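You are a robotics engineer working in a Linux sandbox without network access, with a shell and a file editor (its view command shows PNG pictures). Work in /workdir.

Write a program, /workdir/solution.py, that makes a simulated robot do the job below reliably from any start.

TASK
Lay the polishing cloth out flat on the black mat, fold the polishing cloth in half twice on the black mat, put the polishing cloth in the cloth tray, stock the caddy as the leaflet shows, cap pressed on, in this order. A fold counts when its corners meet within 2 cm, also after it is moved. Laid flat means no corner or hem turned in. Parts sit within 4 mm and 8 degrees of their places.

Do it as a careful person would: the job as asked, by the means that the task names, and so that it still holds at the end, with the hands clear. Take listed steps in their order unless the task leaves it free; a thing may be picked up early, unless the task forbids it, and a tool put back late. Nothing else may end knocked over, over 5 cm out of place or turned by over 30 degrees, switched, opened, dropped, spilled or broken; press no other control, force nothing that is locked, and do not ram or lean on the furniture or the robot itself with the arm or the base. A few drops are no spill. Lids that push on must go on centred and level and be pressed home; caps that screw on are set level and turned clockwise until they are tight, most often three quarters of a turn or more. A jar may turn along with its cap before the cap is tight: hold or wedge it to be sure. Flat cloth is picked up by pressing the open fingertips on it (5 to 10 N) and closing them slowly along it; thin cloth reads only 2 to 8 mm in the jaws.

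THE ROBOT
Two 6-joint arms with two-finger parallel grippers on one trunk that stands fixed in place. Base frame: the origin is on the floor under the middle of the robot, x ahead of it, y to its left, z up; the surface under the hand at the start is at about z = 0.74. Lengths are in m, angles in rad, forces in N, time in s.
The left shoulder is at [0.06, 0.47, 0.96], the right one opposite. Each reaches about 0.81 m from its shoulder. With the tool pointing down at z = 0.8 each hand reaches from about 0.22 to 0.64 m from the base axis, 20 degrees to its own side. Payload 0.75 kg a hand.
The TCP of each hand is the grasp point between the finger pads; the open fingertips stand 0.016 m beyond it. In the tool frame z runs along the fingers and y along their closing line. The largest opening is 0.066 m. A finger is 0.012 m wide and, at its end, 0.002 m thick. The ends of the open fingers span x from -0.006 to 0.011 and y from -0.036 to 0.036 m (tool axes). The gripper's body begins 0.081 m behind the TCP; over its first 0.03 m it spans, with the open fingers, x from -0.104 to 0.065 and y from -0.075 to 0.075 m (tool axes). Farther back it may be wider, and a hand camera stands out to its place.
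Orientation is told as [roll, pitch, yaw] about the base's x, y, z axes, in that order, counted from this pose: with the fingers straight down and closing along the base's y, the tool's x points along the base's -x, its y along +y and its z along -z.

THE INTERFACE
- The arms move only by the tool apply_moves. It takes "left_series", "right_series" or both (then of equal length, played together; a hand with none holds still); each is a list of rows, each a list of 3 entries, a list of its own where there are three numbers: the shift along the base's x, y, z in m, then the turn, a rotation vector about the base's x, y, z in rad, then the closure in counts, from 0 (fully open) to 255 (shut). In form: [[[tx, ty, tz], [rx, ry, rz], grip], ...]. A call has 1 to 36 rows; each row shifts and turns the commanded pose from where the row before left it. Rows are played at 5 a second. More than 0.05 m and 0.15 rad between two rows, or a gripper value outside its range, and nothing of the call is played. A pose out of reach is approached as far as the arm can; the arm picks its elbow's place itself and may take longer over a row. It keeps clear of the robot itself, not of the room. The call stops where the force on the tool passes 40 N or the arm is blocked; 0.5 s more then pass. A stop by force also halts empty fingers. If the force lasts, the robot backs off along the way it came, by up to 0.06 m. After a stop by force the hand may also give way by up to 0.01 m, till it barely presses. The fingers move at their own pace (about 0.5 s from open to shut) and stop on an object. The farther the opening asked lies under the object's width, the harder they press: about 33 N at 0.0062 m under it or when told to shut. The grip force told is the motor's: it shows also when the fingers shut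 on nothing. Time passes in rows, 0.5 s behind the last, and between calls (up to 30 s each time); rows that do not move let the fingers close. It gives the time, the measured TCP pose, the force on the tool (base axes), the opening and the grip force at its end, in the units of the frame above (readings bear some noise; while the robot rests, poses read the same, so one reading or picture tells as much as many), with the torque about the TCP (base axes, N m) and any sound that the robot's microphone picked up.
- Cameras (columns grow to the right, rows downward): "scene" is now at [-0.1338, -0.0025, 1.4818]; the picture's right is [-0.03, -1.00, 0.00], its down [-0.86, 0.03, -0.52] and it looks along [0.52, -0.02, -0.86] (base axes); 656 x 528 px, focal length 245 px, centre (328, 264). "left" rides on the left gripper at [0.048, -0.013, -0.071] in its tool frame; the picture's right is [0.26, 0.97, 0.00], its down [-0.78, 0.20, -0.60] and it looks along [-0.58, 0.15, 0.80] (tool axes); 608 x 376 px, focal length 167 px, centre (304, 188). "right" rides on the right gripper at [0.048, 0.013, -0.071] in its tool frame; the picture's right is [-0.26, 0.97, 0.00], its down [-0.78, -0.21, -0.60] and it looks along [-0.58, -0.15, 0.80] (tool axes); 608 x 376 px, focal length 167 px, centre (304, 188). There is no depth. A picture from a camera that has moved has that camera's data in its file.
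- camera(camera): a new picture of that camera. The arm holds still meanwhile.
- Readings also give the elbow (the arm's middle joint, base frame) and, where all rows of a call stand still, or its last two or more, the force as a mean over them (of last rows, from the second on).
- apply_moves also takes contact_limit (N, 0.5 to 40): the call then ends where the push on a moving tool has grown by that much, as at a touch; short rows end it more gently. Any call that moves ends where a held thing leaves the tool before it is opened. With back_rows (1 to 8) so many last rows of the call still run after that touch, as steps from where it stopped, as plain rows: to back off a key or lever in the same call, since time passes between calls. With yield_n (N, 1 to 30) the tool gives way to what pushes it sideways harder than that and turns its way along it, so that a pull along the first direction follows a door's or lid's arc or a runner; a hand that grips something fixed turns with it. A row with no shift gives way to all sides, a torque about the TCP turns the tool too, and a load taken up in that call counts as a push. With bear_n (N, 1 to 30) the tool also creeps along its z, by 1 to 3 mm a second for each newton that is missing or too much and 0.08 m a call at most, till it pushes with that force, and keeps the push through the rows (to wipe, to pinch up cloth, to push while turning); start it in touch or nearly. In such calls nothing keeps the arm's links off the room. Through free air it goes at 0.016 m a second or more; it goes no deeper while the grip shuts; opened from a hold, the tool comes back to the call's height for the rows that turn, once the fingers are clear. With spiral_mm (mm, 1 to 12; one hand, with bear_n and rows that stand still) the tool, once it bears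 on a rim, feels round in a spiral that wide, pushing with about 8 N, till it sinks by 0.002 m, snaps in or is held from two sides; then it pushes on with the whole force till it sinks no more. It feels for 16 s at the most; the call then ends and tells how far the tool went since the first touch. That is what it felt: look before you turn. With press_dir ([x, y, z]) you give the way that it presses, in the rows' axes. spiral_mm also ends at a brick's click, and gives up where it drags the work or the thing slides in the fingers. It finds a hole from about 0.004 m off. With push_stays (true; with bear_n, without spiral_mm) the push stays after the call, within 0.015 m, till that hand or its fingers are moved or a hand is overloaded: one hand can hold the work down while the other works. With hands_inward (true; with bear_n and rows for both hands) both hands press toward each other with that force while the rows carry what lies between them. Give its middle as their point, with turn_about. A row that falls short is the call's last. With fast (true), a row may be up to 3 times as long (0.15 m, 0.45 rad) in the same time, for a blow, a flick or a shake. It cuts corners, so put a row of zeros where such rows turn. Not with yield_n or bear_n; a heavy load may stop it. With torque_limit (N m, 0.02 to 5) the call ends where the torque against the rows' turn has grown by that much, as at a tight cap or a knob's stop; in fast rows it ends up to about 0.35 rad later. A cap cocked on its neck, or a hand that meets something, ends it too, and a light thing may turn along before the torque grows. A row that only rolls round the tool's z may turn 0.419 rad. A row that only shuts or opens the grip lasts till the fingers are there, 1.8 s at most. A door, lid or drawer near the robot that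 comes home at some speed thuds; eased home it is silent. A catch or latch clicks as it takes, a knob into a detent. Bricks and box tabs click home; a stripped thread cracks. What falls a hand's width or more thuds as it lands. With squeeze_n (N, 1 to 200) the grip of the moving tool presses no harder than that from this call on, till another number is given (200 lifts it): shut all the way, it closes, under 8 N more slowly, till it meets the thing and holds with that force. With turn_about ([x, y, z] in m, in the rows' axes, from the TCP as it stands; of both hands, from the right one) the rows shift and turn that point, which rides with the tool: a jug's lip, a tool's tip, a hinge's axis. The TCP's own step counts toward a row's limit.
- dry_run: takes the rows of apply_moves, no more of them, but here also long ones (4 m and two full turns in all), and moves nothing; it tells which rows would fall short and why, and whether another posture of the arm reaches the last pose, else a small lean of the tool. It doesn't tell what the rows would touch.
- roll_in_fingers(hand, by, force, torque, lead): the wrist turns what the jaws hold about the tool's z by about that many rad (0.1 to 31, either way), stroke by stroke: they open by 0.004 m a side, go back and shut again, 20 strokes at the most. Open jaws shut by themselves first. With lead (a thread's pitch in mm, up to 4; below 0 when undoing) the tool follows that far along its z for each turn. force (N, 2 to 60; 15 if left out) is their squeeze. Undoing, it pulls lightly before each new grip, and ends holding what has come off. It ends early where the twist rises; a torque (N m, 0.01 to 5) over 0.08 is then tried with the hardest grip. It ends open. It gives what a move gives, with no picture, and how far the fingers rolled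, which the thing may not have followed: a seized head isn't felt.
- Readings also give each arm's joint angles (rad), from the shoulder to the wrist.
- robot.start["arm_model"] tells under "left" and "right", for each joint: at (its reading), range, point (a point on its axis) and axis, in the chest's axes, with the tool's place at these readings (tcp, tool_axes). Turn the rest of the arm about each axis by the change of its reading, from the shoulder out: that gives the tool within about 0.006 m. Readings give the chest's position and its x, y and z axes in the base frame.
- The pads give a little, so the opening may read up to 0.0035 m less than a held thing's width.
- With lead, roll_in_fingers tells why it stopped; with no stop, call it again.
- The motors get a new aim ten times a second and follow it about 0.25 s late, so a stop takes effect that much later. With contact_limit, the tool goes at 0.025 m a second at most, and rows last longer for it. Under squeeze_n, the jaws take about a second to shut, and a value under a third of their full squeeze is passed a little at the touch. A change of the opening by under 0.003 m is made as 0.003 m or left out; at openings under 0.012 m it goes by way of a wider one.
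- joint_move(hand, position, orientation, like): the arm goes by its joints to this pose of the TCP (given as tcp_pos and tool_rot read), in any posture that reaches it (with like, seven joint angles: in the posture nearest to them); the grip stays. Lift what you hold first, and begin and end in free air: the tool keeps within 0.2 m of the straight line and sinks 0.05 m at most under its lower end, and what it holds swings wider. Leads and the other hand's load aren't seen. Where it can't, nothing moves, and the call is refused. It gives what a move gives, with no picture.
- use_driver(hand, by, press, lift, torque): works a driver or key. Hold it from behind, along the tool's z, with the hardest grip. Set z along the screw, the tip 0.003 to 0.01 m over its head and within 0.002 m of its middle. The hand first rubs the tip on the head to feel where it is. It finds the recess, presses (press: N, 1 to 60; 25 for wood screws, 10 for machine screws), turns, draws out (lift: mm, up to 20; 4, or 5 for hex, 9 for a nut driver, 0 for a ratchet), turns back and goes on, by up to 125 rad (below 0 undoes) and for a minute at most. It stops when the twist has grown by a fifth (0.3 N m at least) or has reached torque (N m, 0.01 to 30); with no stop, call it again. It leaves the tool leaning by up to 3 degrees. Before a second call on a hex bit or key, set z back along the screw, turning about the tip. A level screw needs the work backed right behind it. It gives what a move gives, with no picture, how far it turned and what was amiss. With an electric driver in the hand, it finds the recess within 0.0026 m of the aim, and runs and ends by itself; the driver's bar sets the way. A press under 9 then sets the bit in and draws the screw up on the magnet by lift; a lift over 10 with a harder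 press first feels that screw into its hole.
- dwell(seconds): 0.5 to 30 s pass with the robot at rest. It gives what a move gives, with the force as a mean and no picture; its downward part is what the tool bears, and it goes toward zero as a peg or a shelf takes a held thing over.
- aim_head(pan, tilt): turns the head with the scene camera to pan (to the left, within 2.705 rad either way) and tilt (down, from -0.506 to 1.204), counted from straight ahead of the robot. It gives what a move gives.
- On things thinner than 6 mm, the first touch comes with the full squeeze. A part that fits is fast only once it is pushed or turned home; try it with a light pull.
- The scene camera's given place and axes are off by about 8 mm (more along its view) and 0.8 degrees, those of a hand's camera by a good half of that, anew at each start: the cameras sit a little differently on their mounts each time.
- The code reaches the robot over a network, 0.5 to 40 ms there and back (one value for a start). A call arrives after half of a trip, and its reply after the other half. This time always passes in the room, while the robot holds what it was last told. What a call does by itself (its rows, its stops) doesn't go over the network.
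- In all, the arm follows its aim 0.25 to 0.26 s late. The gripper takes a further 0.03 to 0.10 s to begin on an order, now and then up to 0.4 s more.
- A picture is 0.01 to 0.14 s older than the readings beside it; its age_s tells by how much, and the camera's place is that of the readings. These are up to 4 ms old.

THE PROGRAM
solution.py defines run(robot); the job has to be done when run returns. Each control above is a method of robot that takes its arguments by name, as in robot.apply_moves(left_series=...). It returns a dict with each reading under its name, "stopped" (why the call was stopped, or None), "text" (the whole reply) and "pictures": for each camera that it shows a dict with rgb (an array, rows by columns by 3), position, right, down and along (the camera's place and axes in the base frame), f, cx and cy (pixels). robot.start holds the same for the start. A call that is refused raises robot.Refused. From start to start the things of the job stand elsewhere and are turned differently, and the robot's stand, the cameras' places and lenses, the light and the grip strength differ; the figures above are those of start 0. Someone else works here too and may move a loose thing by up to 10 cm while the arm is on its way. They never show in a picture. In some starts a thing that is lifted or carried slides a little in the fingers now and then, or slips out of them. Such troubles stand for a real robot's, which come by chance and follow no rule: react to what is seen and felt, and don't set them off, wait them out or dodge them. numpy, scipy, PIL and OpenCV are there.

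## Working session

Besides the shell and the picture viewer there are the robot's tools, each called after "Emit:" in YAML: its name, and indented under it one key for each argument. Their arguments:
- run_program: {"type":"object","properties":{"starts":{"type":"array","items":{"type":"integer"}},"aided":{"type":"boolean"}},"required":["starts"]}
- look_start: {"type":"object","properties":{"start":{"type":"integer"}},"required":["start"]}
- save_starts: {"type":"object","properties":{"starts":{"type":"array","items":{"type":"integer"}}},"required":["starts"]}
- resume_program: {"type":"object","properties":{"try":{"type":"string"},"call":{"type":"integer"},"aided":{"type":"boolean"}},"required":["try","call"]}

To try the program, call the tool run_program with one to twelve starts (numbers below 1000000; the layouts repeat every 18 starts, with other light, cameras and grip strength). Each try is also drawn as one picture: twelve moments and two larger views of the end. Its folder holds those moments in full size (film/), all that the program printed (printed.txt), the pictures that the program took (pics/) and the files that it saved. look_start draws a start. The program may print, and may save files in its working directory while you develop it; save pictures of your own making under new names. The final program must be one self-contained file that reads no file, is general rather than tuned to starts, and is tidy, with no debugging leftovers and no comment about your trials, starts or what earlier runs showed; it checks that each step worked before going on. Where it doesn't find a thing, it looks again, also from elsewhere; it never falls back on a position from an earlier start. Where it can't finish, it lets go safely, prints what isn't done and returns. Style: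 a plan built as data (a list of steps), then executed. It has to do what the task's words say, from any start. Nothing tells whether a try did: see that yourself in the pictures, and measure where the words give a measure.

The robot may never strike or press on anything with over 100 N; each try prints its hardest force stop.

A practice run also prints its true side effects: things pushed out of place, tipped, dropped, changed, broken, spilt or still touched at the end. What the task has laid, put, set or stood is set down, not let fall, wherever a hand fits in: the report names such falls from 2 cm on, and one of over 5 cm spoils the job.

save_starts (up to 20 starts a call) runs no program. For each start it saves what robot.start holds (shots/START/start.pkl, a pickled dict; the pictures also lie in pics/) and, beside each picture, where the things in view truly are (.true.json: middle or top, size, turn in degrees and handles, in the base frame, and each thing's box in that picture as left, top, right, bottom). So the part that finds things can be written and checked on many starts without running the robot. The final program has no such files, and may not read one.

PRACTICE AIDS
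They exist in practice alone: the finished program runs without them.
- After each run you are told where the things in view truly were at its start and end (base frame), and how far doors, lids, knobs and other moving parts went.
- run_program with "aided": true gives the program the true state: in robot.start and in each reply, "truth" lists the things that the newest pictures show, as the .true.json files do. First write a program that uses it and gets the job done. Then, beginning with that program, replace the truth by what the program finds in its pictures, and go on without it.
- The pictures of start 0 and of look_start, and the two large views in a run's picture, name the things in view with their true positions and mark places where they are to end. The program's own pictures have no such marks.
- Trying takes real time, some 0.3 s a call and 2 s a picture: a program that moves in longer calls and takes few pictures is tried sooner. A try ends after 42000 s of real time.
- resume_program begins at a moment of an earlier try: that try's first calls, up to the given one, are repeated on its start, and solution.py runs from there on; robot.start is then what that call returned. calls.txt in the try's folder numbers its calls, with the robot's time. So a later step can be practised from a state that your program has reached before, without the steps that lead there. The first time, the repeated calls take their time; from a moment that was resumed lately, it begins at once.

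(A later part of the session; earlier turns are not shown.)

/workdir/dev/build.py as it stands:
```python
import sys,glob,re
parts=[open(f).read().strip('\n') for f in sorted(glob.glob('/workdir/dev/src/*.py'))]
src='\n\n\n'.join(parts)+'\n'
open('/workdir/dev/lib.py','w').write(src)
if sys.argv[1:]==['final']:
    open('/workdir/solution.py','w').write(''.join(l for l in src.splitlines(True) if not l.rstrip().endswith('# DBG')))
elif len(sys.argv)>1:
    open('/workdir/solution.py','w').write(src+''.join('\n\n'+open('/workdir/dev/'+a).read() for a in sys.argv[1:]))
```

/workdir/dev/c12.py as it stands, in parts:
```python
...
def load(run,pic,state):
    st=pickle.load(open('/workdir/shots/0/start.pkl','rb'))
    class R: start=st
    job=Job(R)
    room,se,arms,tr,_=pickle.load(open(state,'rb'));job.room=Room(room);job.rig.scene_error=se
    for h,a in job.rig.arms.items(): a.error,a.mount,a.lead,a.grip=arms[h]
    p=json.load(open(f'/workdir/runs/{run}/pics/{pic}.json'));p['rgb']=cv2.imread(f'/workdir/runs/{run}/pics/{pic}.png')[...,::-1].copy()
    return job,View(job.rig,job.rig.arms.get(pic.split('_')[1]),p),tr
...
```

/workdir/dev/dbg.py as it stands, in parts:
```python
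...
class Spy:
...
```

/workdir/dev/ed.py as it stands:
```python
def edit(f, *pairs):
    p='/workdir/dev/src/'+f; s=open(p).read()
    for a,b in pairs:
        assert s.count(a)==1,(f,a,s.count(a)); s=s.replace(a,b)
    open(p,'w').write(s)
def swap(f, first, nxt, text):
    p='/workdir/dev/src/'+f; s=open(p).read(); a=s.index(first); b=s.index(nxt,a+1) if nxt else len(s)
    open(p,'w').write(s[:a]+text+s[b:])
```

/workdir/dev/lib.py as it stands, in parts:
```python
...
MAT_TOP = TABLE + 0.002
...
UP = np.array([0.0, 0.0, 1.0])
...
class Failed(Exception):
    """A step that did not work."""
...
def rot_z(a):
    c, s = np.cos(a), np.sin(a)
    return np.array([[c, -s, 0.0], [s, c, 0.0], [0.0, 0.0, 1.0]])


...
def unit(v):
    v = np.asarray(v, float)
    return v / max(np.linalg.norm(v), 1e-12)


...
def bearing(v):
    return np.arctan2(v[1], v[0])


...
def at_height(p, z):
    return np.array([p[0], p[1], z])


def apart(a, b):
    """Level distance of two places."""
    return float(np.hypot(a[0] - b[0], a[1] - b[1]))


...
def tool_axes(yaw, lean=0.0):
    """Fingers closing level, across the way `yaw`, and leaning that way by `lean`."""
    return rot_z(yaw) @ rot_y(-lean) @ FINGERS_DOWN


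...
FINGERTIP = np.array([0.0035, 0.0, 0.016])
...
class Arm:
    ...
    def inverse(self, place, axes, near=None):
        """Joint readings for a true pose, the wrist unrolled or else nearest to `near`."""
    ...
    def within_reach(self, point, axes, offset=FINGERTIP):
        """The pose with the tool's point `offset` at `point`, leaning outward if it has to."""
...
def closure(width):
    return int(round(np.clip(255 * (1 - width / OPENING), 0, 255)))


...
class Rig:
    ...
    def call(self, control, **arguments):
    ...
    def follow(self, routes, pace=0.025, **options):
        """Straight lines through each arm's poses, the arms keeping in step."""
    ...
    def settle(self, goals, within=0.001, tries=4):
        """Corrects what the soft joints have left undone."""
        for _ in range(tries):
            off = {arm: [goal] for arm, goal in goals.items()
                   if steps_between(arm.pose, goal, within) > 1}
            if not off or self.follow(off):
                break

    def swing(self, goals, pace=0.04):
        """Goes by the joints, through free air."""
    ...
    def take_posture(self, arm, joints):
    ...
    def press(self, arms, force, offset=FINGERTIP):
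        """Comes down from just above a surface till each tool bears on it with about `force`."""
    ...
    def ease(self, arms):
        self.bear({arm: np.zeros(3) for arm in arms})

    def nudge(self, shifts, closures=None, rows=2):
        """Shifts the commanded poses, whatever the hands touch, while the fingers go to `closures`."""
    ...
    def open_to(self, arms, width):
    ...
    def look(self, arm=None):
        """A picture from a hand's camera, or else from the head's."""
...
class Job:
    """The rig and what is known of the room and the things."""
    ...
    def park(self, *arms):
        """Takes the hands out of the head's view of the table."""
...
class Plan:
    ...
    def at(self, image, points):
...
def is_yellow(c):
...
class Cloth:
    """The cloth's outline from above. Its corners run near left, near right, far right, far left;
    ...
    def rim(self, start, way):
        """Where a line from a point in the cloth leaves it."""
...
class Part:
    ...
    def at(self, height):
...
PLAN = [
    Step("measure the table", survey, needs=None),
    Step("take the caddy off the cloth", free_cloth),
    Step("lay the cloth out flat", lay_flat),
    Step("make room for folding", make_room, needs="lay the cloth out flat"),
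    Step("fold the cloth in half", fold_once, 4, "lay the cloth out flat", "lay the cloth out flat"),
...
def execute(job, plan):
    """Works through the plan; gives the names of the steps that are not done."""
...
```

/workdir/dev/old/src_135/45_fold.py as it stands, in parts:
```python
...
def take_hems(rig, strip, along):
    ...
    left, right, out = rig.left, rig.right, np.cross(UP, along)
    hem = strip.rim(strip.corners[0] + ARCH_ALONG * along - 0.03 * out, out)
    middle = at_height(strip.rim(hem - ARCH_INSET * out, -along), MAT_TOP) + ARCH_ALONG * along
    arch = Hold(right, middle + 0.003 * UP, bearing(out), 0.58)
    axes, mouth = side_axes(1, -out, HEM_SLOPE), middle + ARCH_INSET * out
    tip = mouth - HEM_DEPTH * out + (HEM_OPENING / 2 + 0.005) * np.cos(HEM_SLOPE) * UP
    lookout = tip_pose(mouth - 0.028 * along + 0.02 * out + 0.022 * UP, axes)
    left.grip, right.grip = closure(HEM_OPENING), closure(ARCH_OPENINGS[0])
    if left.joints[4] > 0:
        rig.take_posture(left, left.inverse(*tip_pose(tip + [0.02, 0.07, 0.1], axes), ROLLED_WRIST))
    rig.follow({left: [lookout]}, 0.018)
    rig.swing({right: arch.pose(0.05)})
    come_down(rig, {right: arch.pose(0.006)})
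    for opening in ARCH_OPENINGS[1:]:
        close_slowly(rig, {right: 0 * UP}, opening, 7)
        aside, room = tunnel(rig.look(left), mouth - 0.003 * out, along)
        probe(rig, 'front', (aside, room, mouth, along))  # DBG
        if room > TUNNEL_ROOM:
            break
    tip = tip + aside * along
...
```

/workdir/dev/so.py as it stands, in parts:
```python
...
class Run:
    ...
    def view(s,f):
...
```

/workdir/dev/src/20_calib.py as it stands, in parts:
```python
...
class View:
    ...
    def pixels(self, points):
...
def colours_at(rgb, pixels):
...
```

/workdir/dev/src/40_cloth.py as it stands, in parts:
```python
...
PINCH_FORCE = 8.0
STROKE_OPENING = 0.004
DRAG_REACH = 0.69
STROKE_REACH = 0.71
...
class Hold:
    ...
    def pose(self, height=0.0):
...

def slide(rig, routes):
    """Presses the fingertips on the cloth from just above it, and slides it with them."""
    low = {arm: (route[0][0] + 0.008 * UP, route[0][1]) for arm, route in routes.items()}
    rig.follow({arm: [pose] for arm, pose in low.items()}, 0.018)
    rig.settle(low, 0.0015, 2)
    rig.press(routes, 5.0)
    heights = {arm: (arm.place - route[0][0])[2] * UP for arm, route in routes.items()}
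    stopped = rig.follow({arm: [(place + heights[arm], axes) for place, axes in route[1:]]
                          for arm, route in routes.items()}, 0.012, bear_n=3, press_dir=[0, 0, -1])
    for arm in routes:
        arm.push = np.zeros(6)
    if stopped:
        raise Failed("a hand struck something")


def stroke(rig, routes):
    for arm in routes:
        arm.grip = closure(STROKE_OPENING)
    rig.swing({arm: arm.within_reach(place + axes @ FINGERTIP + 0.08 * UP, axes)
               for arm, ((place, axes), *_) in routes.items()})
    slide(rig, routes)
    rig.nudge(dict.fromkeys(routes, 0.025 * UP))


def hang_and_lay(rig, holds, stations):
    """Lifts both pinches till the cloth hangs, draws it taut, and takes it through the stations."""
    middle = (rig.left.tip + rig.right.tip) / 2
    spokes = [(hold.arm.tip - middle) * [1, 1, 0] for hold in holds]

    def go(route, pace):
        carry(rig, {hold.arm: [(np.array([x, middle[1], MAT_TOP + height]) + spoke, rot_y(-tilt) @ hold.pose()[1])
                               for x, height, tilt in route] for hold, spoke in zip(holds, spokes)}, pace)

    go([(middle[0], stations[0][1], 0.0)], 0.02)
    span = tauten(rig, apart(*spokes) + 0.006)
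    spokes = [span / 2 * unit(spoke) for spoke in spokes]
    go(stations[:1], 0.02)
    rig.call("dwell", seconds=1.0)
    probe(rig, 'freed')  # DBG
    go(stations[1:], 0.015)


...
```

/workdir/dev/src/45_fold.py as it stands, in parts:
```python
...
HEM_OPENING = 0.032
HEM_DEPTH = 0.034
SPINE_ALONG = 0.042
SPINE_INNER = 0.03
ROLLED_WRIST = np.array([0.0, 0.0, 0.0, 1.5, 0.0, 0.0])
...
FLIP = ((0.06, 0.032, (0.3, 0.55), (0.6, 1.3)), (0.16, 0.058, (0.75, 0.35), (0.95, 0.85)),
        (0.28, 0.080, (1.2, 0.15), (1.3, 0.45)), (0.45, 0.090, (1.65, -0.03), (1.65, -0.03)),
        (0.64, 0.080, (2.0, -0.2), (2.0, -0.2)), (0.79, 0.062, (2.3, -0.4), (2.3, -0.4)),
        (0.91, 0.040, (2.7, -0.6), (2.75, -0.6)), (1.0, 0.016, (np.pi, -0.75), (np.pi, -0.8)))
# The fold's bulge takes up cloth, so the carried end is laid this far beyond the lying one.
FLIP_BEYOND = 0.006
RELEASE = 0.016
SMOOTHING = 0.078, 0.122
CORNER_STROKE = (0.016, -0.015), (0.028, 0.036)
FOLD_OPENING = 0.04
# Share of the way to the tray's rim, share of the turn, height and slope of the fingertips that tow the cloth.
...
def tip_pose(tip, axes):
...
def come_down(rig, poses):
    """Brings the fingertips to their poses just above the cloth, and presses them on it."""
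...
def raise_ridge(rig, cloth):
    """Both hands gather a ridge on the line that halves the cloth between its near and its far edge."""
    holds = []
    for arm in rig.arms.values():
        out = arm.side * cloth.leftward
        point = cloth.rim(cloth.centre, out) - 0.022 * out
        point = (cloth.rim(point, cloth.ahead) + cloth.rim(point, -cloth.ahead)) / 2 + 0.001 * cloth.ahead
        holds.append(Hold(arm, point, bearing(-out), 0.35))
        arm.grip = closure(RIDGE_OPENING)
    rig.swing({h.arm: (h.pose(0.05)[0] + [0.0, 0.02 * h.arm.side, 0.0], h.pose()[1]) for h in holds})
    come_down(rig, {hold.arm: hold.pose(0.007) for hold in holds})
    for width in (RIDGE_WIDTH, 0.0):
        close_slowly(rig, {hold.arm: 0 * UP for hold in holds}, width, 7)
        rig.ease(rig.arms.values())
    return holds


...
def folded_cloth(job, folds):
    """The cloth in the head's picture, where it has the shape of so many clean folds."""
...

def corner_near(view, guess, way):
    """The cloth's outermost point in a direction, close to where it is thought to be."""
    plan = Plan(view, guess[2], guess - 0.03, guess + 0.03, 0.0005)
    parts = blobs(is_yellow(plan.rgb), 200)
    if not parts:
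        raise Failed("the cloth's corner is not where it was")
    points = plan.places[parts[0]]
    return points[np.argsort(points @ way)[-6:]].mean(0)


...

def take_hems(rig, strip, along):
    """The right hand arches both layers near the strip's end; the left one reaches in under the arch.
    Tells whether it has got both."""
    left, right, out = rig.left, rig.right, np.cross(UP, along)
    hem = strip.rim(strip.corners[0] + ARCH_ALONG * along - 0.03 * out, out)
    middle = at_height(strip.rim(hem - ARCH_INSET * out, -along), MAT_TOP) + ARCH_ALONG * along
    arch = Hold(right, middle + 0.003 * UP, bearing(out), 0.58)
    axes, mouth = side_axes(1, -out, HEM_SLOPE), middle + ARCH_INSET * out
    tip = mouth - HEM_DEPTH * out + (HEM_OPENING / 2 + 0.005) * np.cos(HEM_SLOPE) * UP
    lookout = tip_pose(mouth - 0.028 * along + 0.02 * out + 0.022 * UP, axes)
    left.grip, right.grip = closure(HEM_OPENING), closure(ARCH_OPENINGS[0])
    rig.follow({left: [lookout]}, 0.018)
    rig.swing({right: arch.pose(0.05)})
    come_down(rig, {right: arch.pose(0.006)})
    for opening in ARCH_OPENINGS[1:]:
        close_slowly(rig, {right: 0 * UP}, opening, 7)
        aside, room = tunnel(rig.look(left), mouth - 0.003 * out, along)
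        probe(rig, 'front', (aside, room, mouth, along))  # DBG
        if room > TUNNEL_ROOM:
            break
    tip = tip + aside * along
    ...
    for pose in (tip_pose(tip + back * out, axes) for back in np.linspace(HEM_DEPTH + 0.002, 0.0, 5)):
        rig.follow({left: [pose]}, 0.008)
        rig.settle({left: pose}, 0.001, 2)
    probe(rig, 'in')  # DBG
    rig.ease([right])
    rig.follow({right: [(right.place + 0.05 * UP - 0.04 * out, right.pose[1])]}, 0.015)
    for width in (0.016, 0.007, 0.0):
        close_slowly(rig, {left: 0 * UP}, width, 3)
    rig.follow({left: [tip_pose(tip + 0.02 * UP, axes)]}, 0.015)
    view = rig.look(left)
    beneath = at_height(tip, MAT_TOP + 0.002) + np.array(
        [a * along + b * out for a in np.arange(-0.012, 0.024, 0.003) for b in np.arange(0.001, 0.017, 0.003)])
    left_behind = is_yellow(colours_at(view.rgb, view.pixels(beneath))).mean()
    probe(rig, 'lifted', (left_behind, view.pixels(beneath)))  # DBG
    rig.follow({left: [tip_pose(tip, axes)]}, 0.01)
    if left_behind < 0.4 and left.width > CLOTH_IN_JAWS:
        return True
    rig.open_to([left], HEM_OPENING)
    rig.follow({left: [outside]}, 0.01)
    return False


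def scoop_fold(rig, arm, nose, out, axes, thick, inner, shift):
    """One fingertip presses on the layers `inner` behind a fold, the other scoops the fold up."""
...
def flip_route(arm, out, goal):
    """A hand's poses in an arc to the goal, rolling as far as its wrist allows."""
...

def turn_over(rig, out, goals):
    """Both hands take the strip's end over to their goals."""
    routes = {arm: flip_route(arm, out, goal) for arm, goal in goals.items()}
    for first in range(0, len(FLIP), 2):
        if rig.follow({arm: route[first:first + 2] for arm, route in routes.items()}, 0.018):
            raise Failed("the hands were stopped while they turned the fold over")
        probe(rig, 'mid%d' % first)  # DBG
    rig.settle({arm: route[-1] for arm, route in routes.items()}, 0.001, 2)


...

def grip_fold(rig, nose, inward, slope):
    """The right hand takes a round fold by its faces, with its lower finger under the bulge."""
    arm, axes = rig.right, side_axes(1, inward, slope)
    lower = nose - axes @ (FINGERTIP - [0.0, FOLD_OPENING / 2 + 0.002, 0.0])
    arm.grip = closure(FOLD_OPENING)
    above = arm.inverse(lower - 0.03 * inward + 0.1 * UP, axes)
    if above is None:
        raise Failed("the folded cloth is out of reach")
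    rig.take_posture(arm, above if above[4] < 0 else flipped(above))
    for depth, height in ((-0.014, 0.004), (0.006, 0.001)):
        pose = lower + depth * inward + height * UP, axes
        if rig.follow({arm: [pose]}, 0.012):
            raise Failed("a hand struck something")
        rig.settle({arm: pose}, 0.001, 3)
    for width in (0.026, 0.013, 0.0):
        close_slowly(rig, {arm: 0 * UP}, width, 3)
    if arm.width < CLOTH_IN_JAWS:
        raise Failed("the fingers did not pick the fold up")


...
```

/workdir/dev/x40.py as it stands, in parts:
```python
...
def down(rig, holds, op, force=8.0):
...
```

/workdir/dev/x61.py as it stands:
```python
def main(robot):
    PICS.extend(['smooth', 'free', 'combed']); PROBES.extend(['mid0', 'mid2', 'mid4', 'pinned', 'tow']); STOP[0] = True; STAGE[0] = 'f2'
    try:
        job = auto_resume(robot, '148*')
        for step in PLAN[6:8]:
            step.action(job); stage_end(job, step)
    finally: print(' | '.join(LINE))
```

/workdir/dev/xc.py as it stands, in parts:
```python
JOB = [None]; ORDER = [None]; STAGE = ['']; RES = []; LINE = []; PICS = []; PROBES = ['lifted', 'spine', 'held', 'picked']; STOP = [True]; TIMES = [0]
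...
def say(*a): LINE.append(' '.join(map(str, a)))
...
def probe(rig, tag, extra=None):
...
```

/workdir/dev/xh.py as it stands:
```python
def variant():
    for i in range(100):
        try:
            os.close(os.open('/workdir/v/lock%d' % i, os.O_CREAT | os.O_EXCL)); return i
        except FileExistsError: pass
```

View /workdir/v/a.png

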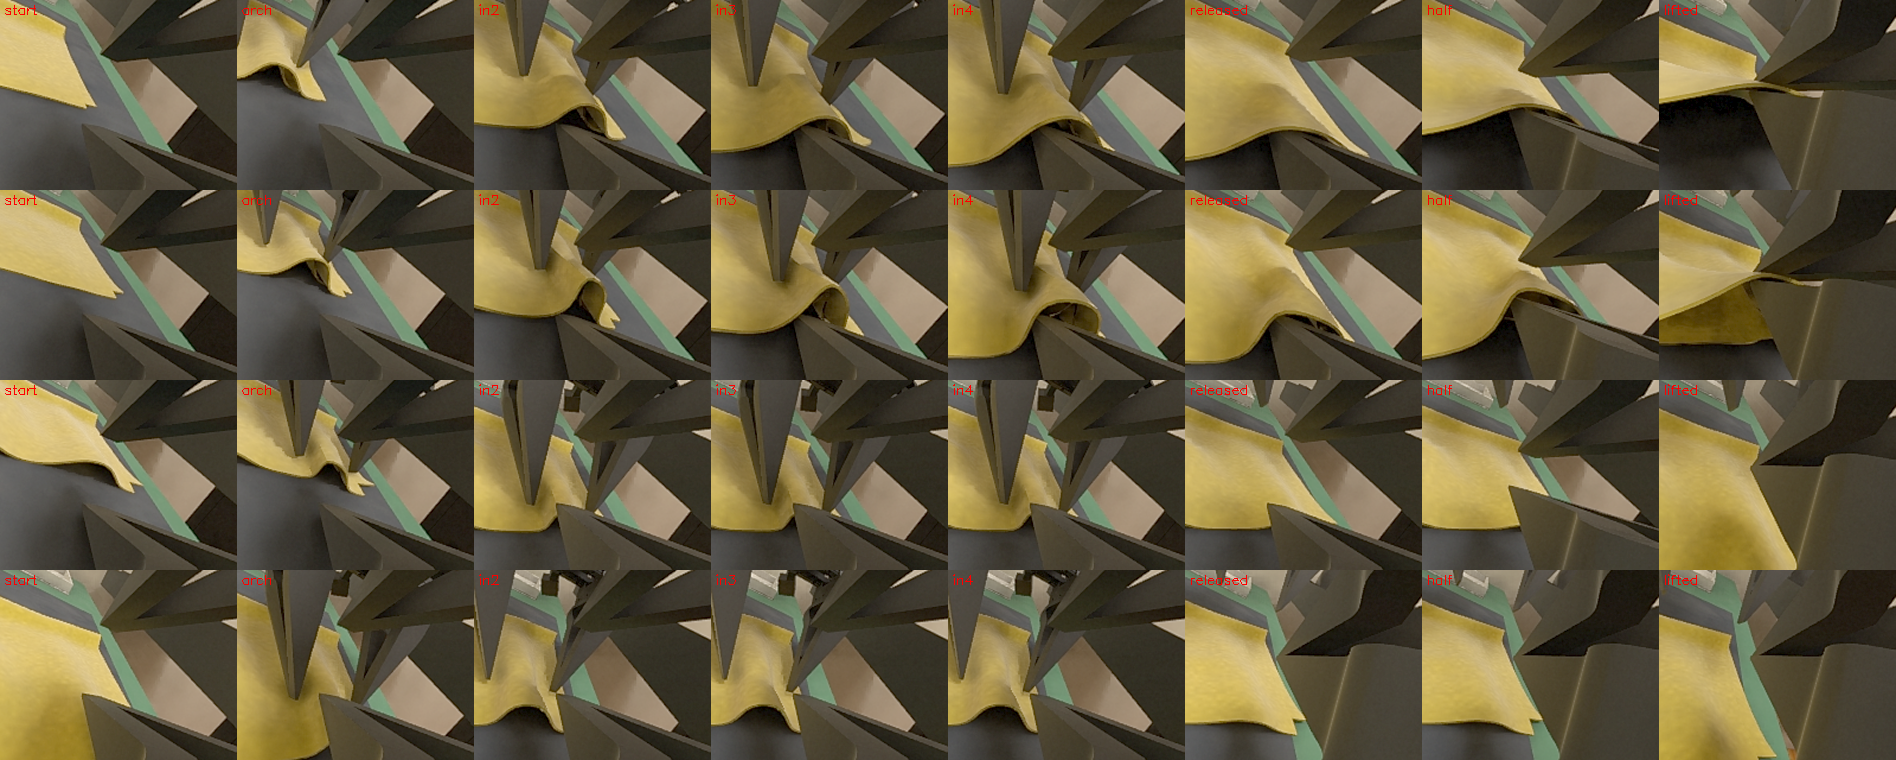

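```bash
cd /workdir; cd dev && python3 - <<'E'
from ed import *
swap('45_fold.py','def corner_near(','def take_hems(','')
edit('45_fold.py',
("HEM_DEPTH = 0.034","HEM_DEPTH = 0.042"),
("+ 0.001 * cloth.ahead","+ 0.002 * cloth.ahead"),
("""# The fold's bulge takes up cloth, so the carried end is laid this far beyond the lying one.
FLIP_BEYOND = 0.006
""","""# So far from the strip's far end and from its hems do the left fingertips lay the carried end down.
LANDING = 0.041, 0.046
"""),
("SMOOTHING = 0.078, 0.122\nCORNER_STROKE = (0.016, -0.015), (0.028, 0.036)\n","SMOOTHING = 0.07, 0.106\n"),
("""    rig.follow({left: [lookout]}, 0.018)
""","""    if left.joints[4] > 0:
        rig.take_posture(left, left.inverse(*tip_pose(tip + [0.02, 0.07, 0.1], axes), ROLLED_WRIST))
    rig.follow({left: [lookout]}, 0.018)
"""),
("tip_pose(tip + 0.02 * UP, axes)]}, 0.015)","tip_pose(tip + 0.012 * along + 0.02 * UP, axes)]}, 0.015)"),
("for a in np.arange(-0.012, 0.024, 0.003) for b in np.arange(0.001, 0.017, 0.003)","for a in np.arange(-0.003, 0.033, 0.003) for b in np.arange(0.001, 0.017, 0.003)"),
("""    rig.follow({left: [tip_pose(tip, axes)]}, 0.01)
    if left_behind""","""    rig.follow({left: [tip_pose(tip + 0.005 * along, axes)]}, 0.01)
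    if left_behind"""))
swap('45_fold.py','def turn_over(','def grip_fold(','''def edge_beyond(view, points, way):
    """How far the cloth's edge lies beyond some points along it, at each of them."""
    steps = np.arange(-0.025, 0.025, 0.0005)
    cloth = is_yellow(colours_at(view.rgb, view.pixels(points[:, None] + steps[:, None] * way)))
    return np.where(cloth, steps, steps[0]).max(1)


def sight_far_end(rig, corner, along):
    """The strip's far corner, sighted along its edge: the head sees it too far off where it curls up."""
    out = np.cross(UP, along)
    rig.swing({rig.right: rig.right.within_reach(corner - 0.11 * out + 0.1 * UP, tool_axes(bearing(out), 0.75))})
    rig.call("dwell", seconds=0.5)
    edge = corner - np.outer(np.arange(0.008, 0.03, 0.002), out)
    beyond = np.median(edge_beyond(rig.look(rig.right), edge, along))
    probe(rig, 'sighted', (corner + beyond * along, corner))  # DBG
    return corner + beyond * along if abs(beyond) < 0.02 else corner


def turn_over(rig, along, goals):
    """Both hands take the strip's end over to their goals, and line it up with the hems below.
    Gives the place that the left one is to come down at."""
    out = np.cross(UP, along)
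    routes, aside = {arm: flip_route(arm, out, goal) for arm, goal in goals.items()}, 0.0
    for first in range(0, len(FLIP), 2):
        if first == len(FLIP) - 2:
            hem = goals[rig.left] + LANDING[1] * out + np.outer(np.arange(-0.02, 0.02, 0.002), along)
            rig.call("dwell", seconds=0.5)
            aside = np.clip(np.median(edge_beyond(rig.look(rig.left), hem - 0.001 * UP, out)), -0.012, 0.012)
            probe(rig, 'hem', aside)  # DBG
        legs = {arm: [(place + aside * out, axes) for place, axes in route[first:first + 2]]
                for arm, route in routes.items()}
        if rig.follow(legs, 0.018):
            raise Failed("the hands were stopped while they turned the fold over")
    rig.settle({arm: leg[-1] for arm, leg in legs.items()}, 0.001, 2)
    return goals[rig.left] + aside * out


def draw_out(rig, arm):
    """Opens the jaws a little and draws the fingers out from between the layers."""
    rig.open_to([arm], RELEASE)
    place, axes = arm.place - 0.055 * arm.pose[1][:, 2], arm.pose[1]
    rig.follow({arm: [(place, axes)]}, 0.01)
    rig.follow({arm: [(place + [-0.04, 0.02 * arm.side, 0.09], axes @ rot_z(0.6 * arm.side))]})


def smooth_out(rig, landing, out):
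    """The left hand holds the hems down while the right one lets go and strokes the slack away from them;
    the right one then holds the cloth down while the left one lets go."""
    left, right, start = rig.left, rig.right, at_height(landing, MAT_TOP + 0.009)
    rig.settle({left: tip_pose(start, left.pose[1])}, 0.001, 2)
    rig.press([left], 5.0)
    draw_out(rig, right)
    probe(rig, 'pinned')  # DBG
    slide(rig, {right: [tip_pose(start - gone * out, tool_axes(bearing(out), 0.58)) for gone in SMOOTHING]})
    probe(rig, 'smooth')  # DBG
    rig.ease([left])
    rig.follow({left: [(left.place + 0.008 * UP, left.pose[1])]}, 0.008)
    draw_out(rig, left)
    probe(rig, 'free')  # DBG
    rig.nudge({right: 0.025 * UP})


def fold_again(job):
    rig = job.rig
    job.park()
    for _ in range(3):
        job.park(rig.right)
        strip = Cloth(rig.look(), job.room, MAT_TOP + 0.004)
        along = unit(at_height(strip.corners[3] - strip.corners[0], 0.0))
        probe(rig, 'before', strip.corners)  # DBG
        if take_hems(rig, strip, along):
            break
    else:
        raise Failed("the fingers did not get both layers of the halved cloth")
    out = np.cross(UP, along)
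    sighted = sight_far_end(rig, Cloth(rig.look(), job.room, MAT_TOP + 0.004).corners[3], along)
    end = strip.rim(strip.corners[1] + 0.03 * (along + out), -along)
    scoop_fold(rig, rig.right, strip.rim(end + SPINE_ALONG * along, -out), -out, tool_axes(bearing(-along), 0.25),
               0.003, SPINE_INNER, SPINE_INNER / 2 - 0.001)
    far = Cloth(rig.look(), job.room, MAT_TOP + 0.004).corners
    probe(rig, 'spine', far)  # DBG
    goal = far[3] + ((sighted - far[3]) @ along - LANDING[0]) * along - LANDING[1] * out
    shift = ((far[2] - rig.right.tip) @ along - LANDING[0]) * along + (goal - rig.left.tip) @ out * out
    landing = turn_over(rig, along, {rig.left: goal, rig.right: rig.right.tip + shift})
    probe(rig, 'held', landing)  # DBG
    smooth_out(rig, landing, out)
    folded_cloth(job, 2)
    job.fold_heading = bearing(along)


''')
swap('40_cloth.py','def slide(rig','def hang_and_lay(','''def slide(rig, routes):
    """Presses the fingertips on the cloth and slides it with them."""
    for arm in routes:
        arm.grip = closure(0.004)
    rig.swing({arm: arm.within_reach(place + axes @ FINGERTIP + 0.08 * UP, axes)
               for arm, ((place, axes), *_) in routes.items()})
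    low = {arm: (route[0][0] + 0.008 * UP, route[0][1]) for arm, route in routes.items()}
    rig.follow({arm: [pose] for arm, pose in low.items()}, 0.018)
    rig.settle(low, 0.0015, 2)
    rig.press(routes, 5.0)
    heights = {arm: (arm.place - route[0][0])[2] * UP for arm, route in routes.items()}
    stopped = rig.follow({arm: [(place + heights[arm], axes) for place, axes in route[1:]]
                          for arm, route in routes.items()}, 0.012, bear_n=3, press_dir=[0, 0, -1])
    for arm in routes:
        arm.push = np.zeros(6)
    if stopped:
        raise Failed("a hand struck something")


def stroke(rig, routes):
    slide(rig, routes)
    rig.nudge(dict.fromkeys(routes, 0.025 * UP))


''')
edit('40_cloth.py',("STROKE_OPENING = 0.004\n",""))
E
cd ..; sed -i "s/PICS.extend(\['smooth', 'free', 'combed'\]); PROBES.extend(\['mid0', 'mid2', 'mid4', 'pinned', 'tow'\])/PICS.extend(['sighted', 'hem', 'smooth']); PROBES.extend(['pinned', 'free'])/" dev/x61.py; python3 dev/build.py dbg.py xh.py xc.py x61.py; grep -n "def colours_at" -A8 dev/src/20_calib.py; grep -n "class View" -A40 dev/src/20_calib.py
```

```text
66:def colours_at(rgb, pixels):
67-    smooth = cv2.GaussianBlur(rgb.astype(np.float32), (0, 0), 0.8)
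68-    return np.stack([sample(smooth[..., k], pixels) for k in range(3)], -1)
69-
70-
71-def is_green(c):
72-    return (c[..., 1] > 1.22 * c[..., 0]) & (c[..., 1] > 1.15 * c[..., 2])
73-
74-
6:class View:
7-    """A picture with the true place of its camera."""
8-
9-    def __init__(self, rig, arm, picture):
10-        self.rig, self.arm = rig, arm
11-        self.rgb = np.asarray(picture["rgb"])
12-        self.balanced = balance(self.rgb)
13-        self.f, self.centre = picture["f"], np.array([picture["cx"], picture["cy"]]) - 0.5
14-        self.given = np.asarray(picture["position"], float), picture_axes(picture)
15-        if arm:
16-            axes = self.given[1] @ arm.mount[1].T
17-            self.joints = arm.refine(arm.joints, self.given[0] - axes @ arm.mount[0], axes)
18-            self.width = arm.width
19-        self.place, self.axes = self.pose()
20-
21-    def pose(self, error=None):
22-        if self.arm:
23-            return self.arm.camera_pose(self.joints, error)
24-        e = self.rig.scene_error if error is None else error
25-        return self.given[0] + e[:3], turn(e[3:]) @ self.given[1]
26-
27-    def pixels(self, points):
28-        c = (np.asarray(points) - self.place) @ self.axes
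29-        return self.centre + self.f * c[..., :2] / np.maximum(c[..., 2:], 1e-3)
30-
31-    def rays(self, pixels):
32-        c = (np.asarray(pixels, float) - self.centre) / self.f
33-        return np.concatenate([c, np.ones_like(c[..., :1])], -1) @ self.axes.T
34-
35-    def on_level(self, pixels, z):
36-        d = self.rays(pixels)
37-        return self.place + d * (z - self.place[2]) / np.minimum(d[..., 2:], -1e-3)
38-
39-    def colours(self, points):
40-        pixels = self.pixels(points)
41-        return np.stack([sample(self.balanced[..., k], pixels) for k in range(3)], -1)
42-
43-    def shows(self, pixels, margin=2):
44-        size = np.array(self.rgb.shape[1::-1])
45-        return ((pixels >= margin) & (pixels < size - 1 - margin)).all(-1)
46-
```

Emit:
resume_program:
  try: "148_start542"
  call: 214
  aided: true

```text
start 542: the program ran to its end; ended at 515 s after 139 calls; force stops 0; side effects: none; picture: runs/156_start542/film.png
truly, at the start (base frame, m): polishing cloth middle [0.363, 0.294, 0.754], its own corners [[0.311, 0.366, 0.741], [0.277, 0.201, 0.745], [0.458, 0.208, 0.755], [0.456, 0.375, 0.741]], 37% lying open; black mat top [0.455, -0.05, 0.742], turned -90.0 degrees; cloth tray top [0.396, -0.436, 0.744], turned -90.0 degrees; cleaning caddy middle [0.557, 0.181, 0.757], turned -103.0 degrees; dropper bottle middle [0.67, -0.318, 0.78], turned 177.0 degrees; dust blower middle [0.609, -0.573, 0.797], turned 76.0 degrees; swab tube middle [0.404, -0.581, 0.78], turned -71.0 degrees; dropper cap middle [0.636, -0.372, 0.75], turned -178.0 degrees; cloth tray middle [0.396, -0.436, 0.752], turned -90.0 degrees
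truly, at the end (base frame, m): polishing cloth middle [0.403, -0.439, 0.75], its own corners [[0.342, -0.359, 0.75], [0.328, -0.377, 0.745], [0.326, -0.368, 0.749], [0.341, -0.359, 0.749]], 28% lying open; black mat top [0.455, -0.05, 0.742], turned -90.0 degrees; cloth tray top [0.396, -0.436, 0.744], turned -90.0 degrees; cleaning caddy middle [0.556, 0.265, 0.756], turned -103.0 degrees; dropper bottle middle [0.67, -0.318, 0.78], turned 177.0 degrees; dust blower middle [0.609, -0.573, 0.797], turned 76.0 degrees; swab tube middle [0.404, -0.581, 0.78], turned -71.0 degrees; dropper cap middle [0.636, -0.372, 0.75], turned -178.0 degrees; cloth tray middle [0.396, -0.436, 0.752], turned -90.0 degrees
t0/10 | dz-2.2 | s0.0 | f2@323 x 9 16 22 y 2 -11 -27 W35 | w3.2 | tray@353 x -2 13 14 y 9 18 18 W23
```

```bash
cd /workdir && python3 dev/st.py '156*' sighted,hem,smooth | grep -v tow; python3 -c "
import pickle
for r in pickle.load(open('runs/156_start542/res.pkl','rb')):
    if r['tag'] in ('sighted','hem'): print(r['extra'],r['c'][[1,2]].tolist())"
```

```text
542 lifted [339.  -2. 775.] [221.  52.   1.] [229.  55.   9.] [-45.  28.  41.] [-41.  26.  38.]
542 sighted [338.   0. 762.] [222.  49.   1.] [230.  52.   9.] [-45.  27.  28.] [-41.  25.  25.]
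542  spine [333.  -1. 760.] [224.  31.   1.] [233.  33.   9.] [-43.  29.  26.] [-40.  26.  21.]
542    hem [489. -13. 800.] [67. 46.  1.] [75. 48.  8.] [20. 32. 92.] [19. 28. 91.]
542   held [530. -15. 759.] [26. 47.  1.] [34. 50.  8.] [33. 27. 43.] [34. 21. 43.]
542 pinned [531. -15. 750.] [25. 48.  1.] [33. 51.  8.] [32. 31. 31.] [29. 27. 32.]
542 smooth [531. -15. 750.] [26. 47.  1.] [35. 49.  5.] [32. 29. 33.] [31. 23. 32.]
542   free [486.  46. 883.] [ 70. -16.   1.] [ 79. -14.   6.] [ 85. -28.   6.] [ 90. -43.   7.]
542    end [486.  46. 883.] [ 71. -19.   1.] [ 80. -17.   6.] [ 87. -30.   6.] [ 93. -46.   7.]
542 picked [ 195.  441. 1012.] [ 361. -414.    1.] [ 369. -411.    6.] [ 377. -425.    6.] [ 385. -438.    6.]
542    end [ 195.  441. 1012.] [ 135. -818.    3.] [ 133. -809.    7.] [ 148. -800.    7.] [ 149. -800.    8.]
(array([0.56962748, 0.04868839, 0.746     ]), array([0.57412596, 0.04880544, 0.746     ])) [[0.559935203627013, 0.04923923263390152, 0.743], [0.5679236310943389, 0.052269913514375904, 0.751]]
0.003500000000000024 [[0.5560004769063387, 0.032224006345849654, 0.743], [0.5639927422454702, 0.034254694590981155, 0.75]]
```

View /workdir/v/a.png

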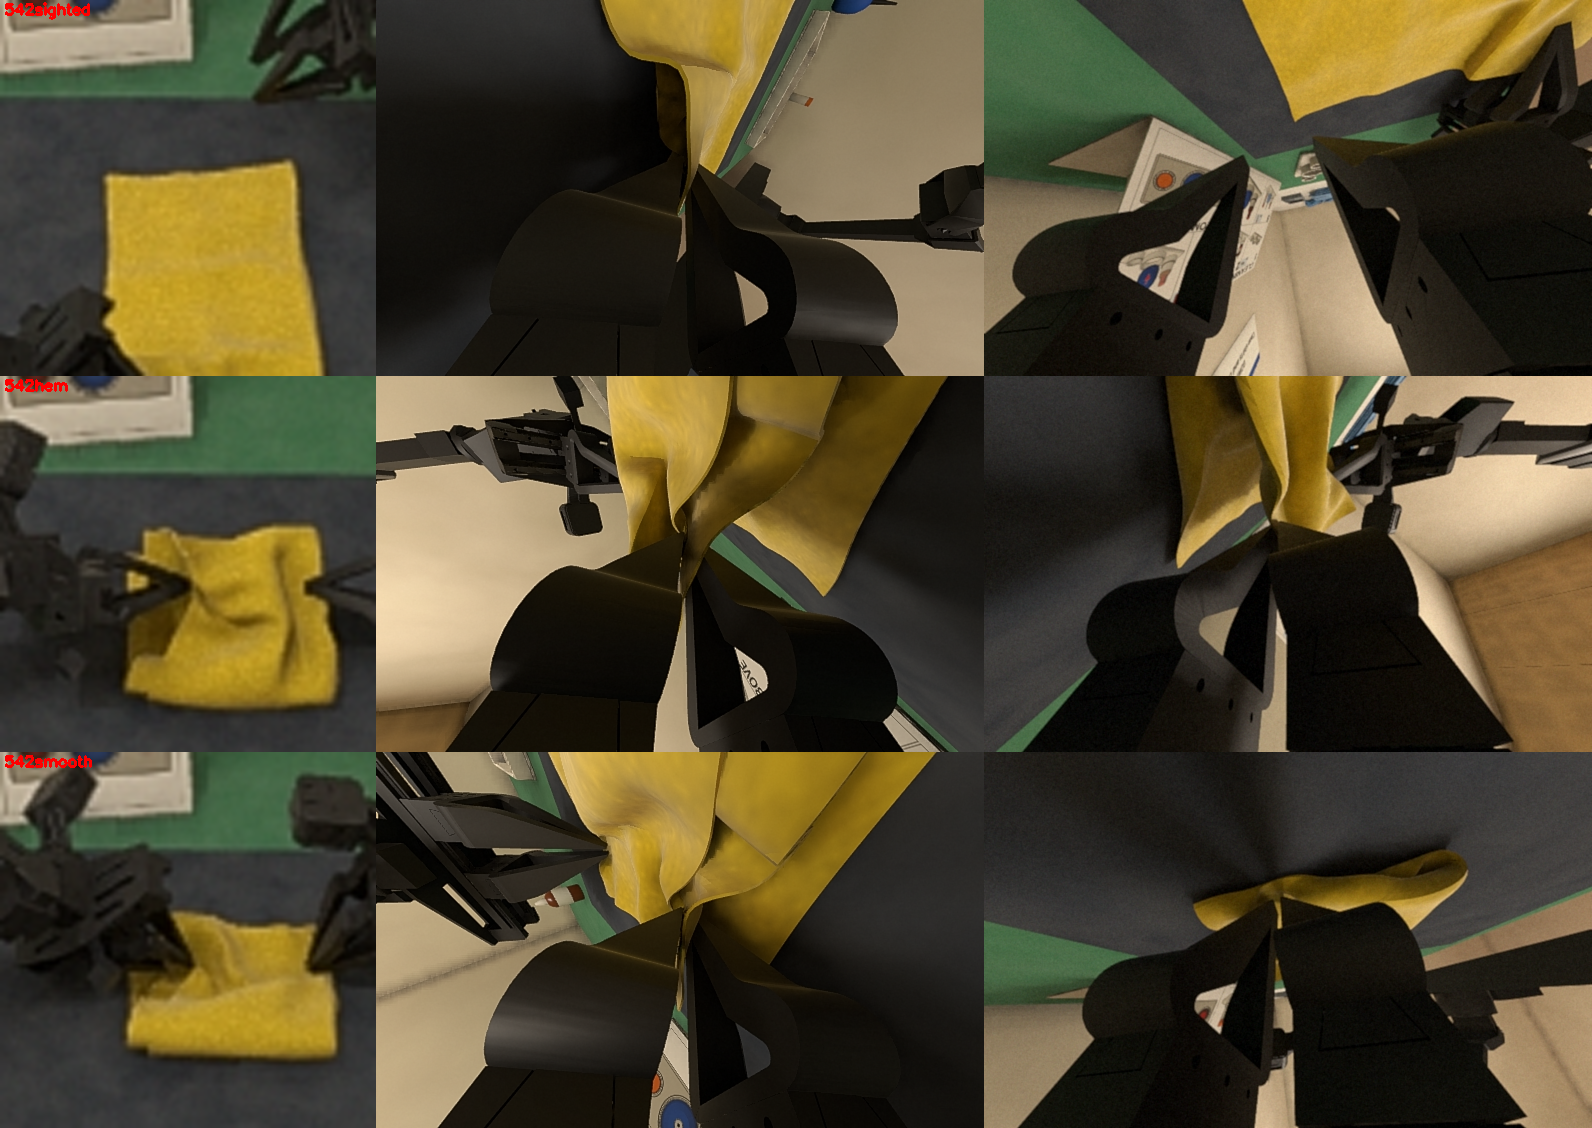

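```bash
cd /workdir/dev && python3 - <<'E'
from ed import *
edit('45_fold.py',
("""    slide(rig, {right: [tip_pose(start - gone * out, tool_axes(bearing(out), 0.58)) for gone in SMOOTHING]})
""","""    stroke(rig, {right: [tip_pose(start - gone * out, tool_axes(bearing(out), 0.58)) for gone in SMOOTHING]})
    if ANCHOR:
        come_down(rig, {right: tip_pose(start - 0.08 * out + 0.008 * UP, right.pose[1])})
    else:
        rig.follow({right: [(right.place + 0.04 * UP - 0.04 * out, right.pose[1])]})
"""),
("    rig.nudge({right: 0.025 * UP})\n","    if ANCHOR:\n        rig.ease([right])\n"),
("""    sighted = sight_far_end(rig, Cloth(rig.look(), job.room, MAT_TOP + 0.004).corners[3], along)
""","""    sighted = sight_far_end(rig, Cloth(rig.look(), job.room, MAT_TOP + 0.004).corners[3], along)
    length = apart(sighted, rig.left.tip)
"""),
("""    goal = far[3] + ((sighted - far[3]) @ along - LANDING[0]) * along - LANDING[1] * out
""","""    goal = far[3] + (length - apart(far[3], rig.left.tip) - LANDING[0]) * along - LANDING[1] * out
"""))
E
cd ..; cat > dev/x46.py <<'E'
VARS = [dict(ANCHOR=True, LANDING=(0.044, 0.036)), dict(ANCHOR=False, LANDING=(0.044, 0.041))]
def main(robot):
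    V = variant() % len(VARS); globals().update(VARS[V]); say('V%d' % V); PROBES.extend(['smooth', 'sighted', 'hem']); STOP[0] = True
    try:
        job = JOB[0] = Job(Spy(robot)); undone = execute(job, PLAN[:8]); say(undone)
    except SystemError: pass
    finally: print(' | '.join(LINE))
E
rm -f v/lock*; python3 dev/build.py dbg.py xh.py xc.py x46.py
```

```text
(no output)
```

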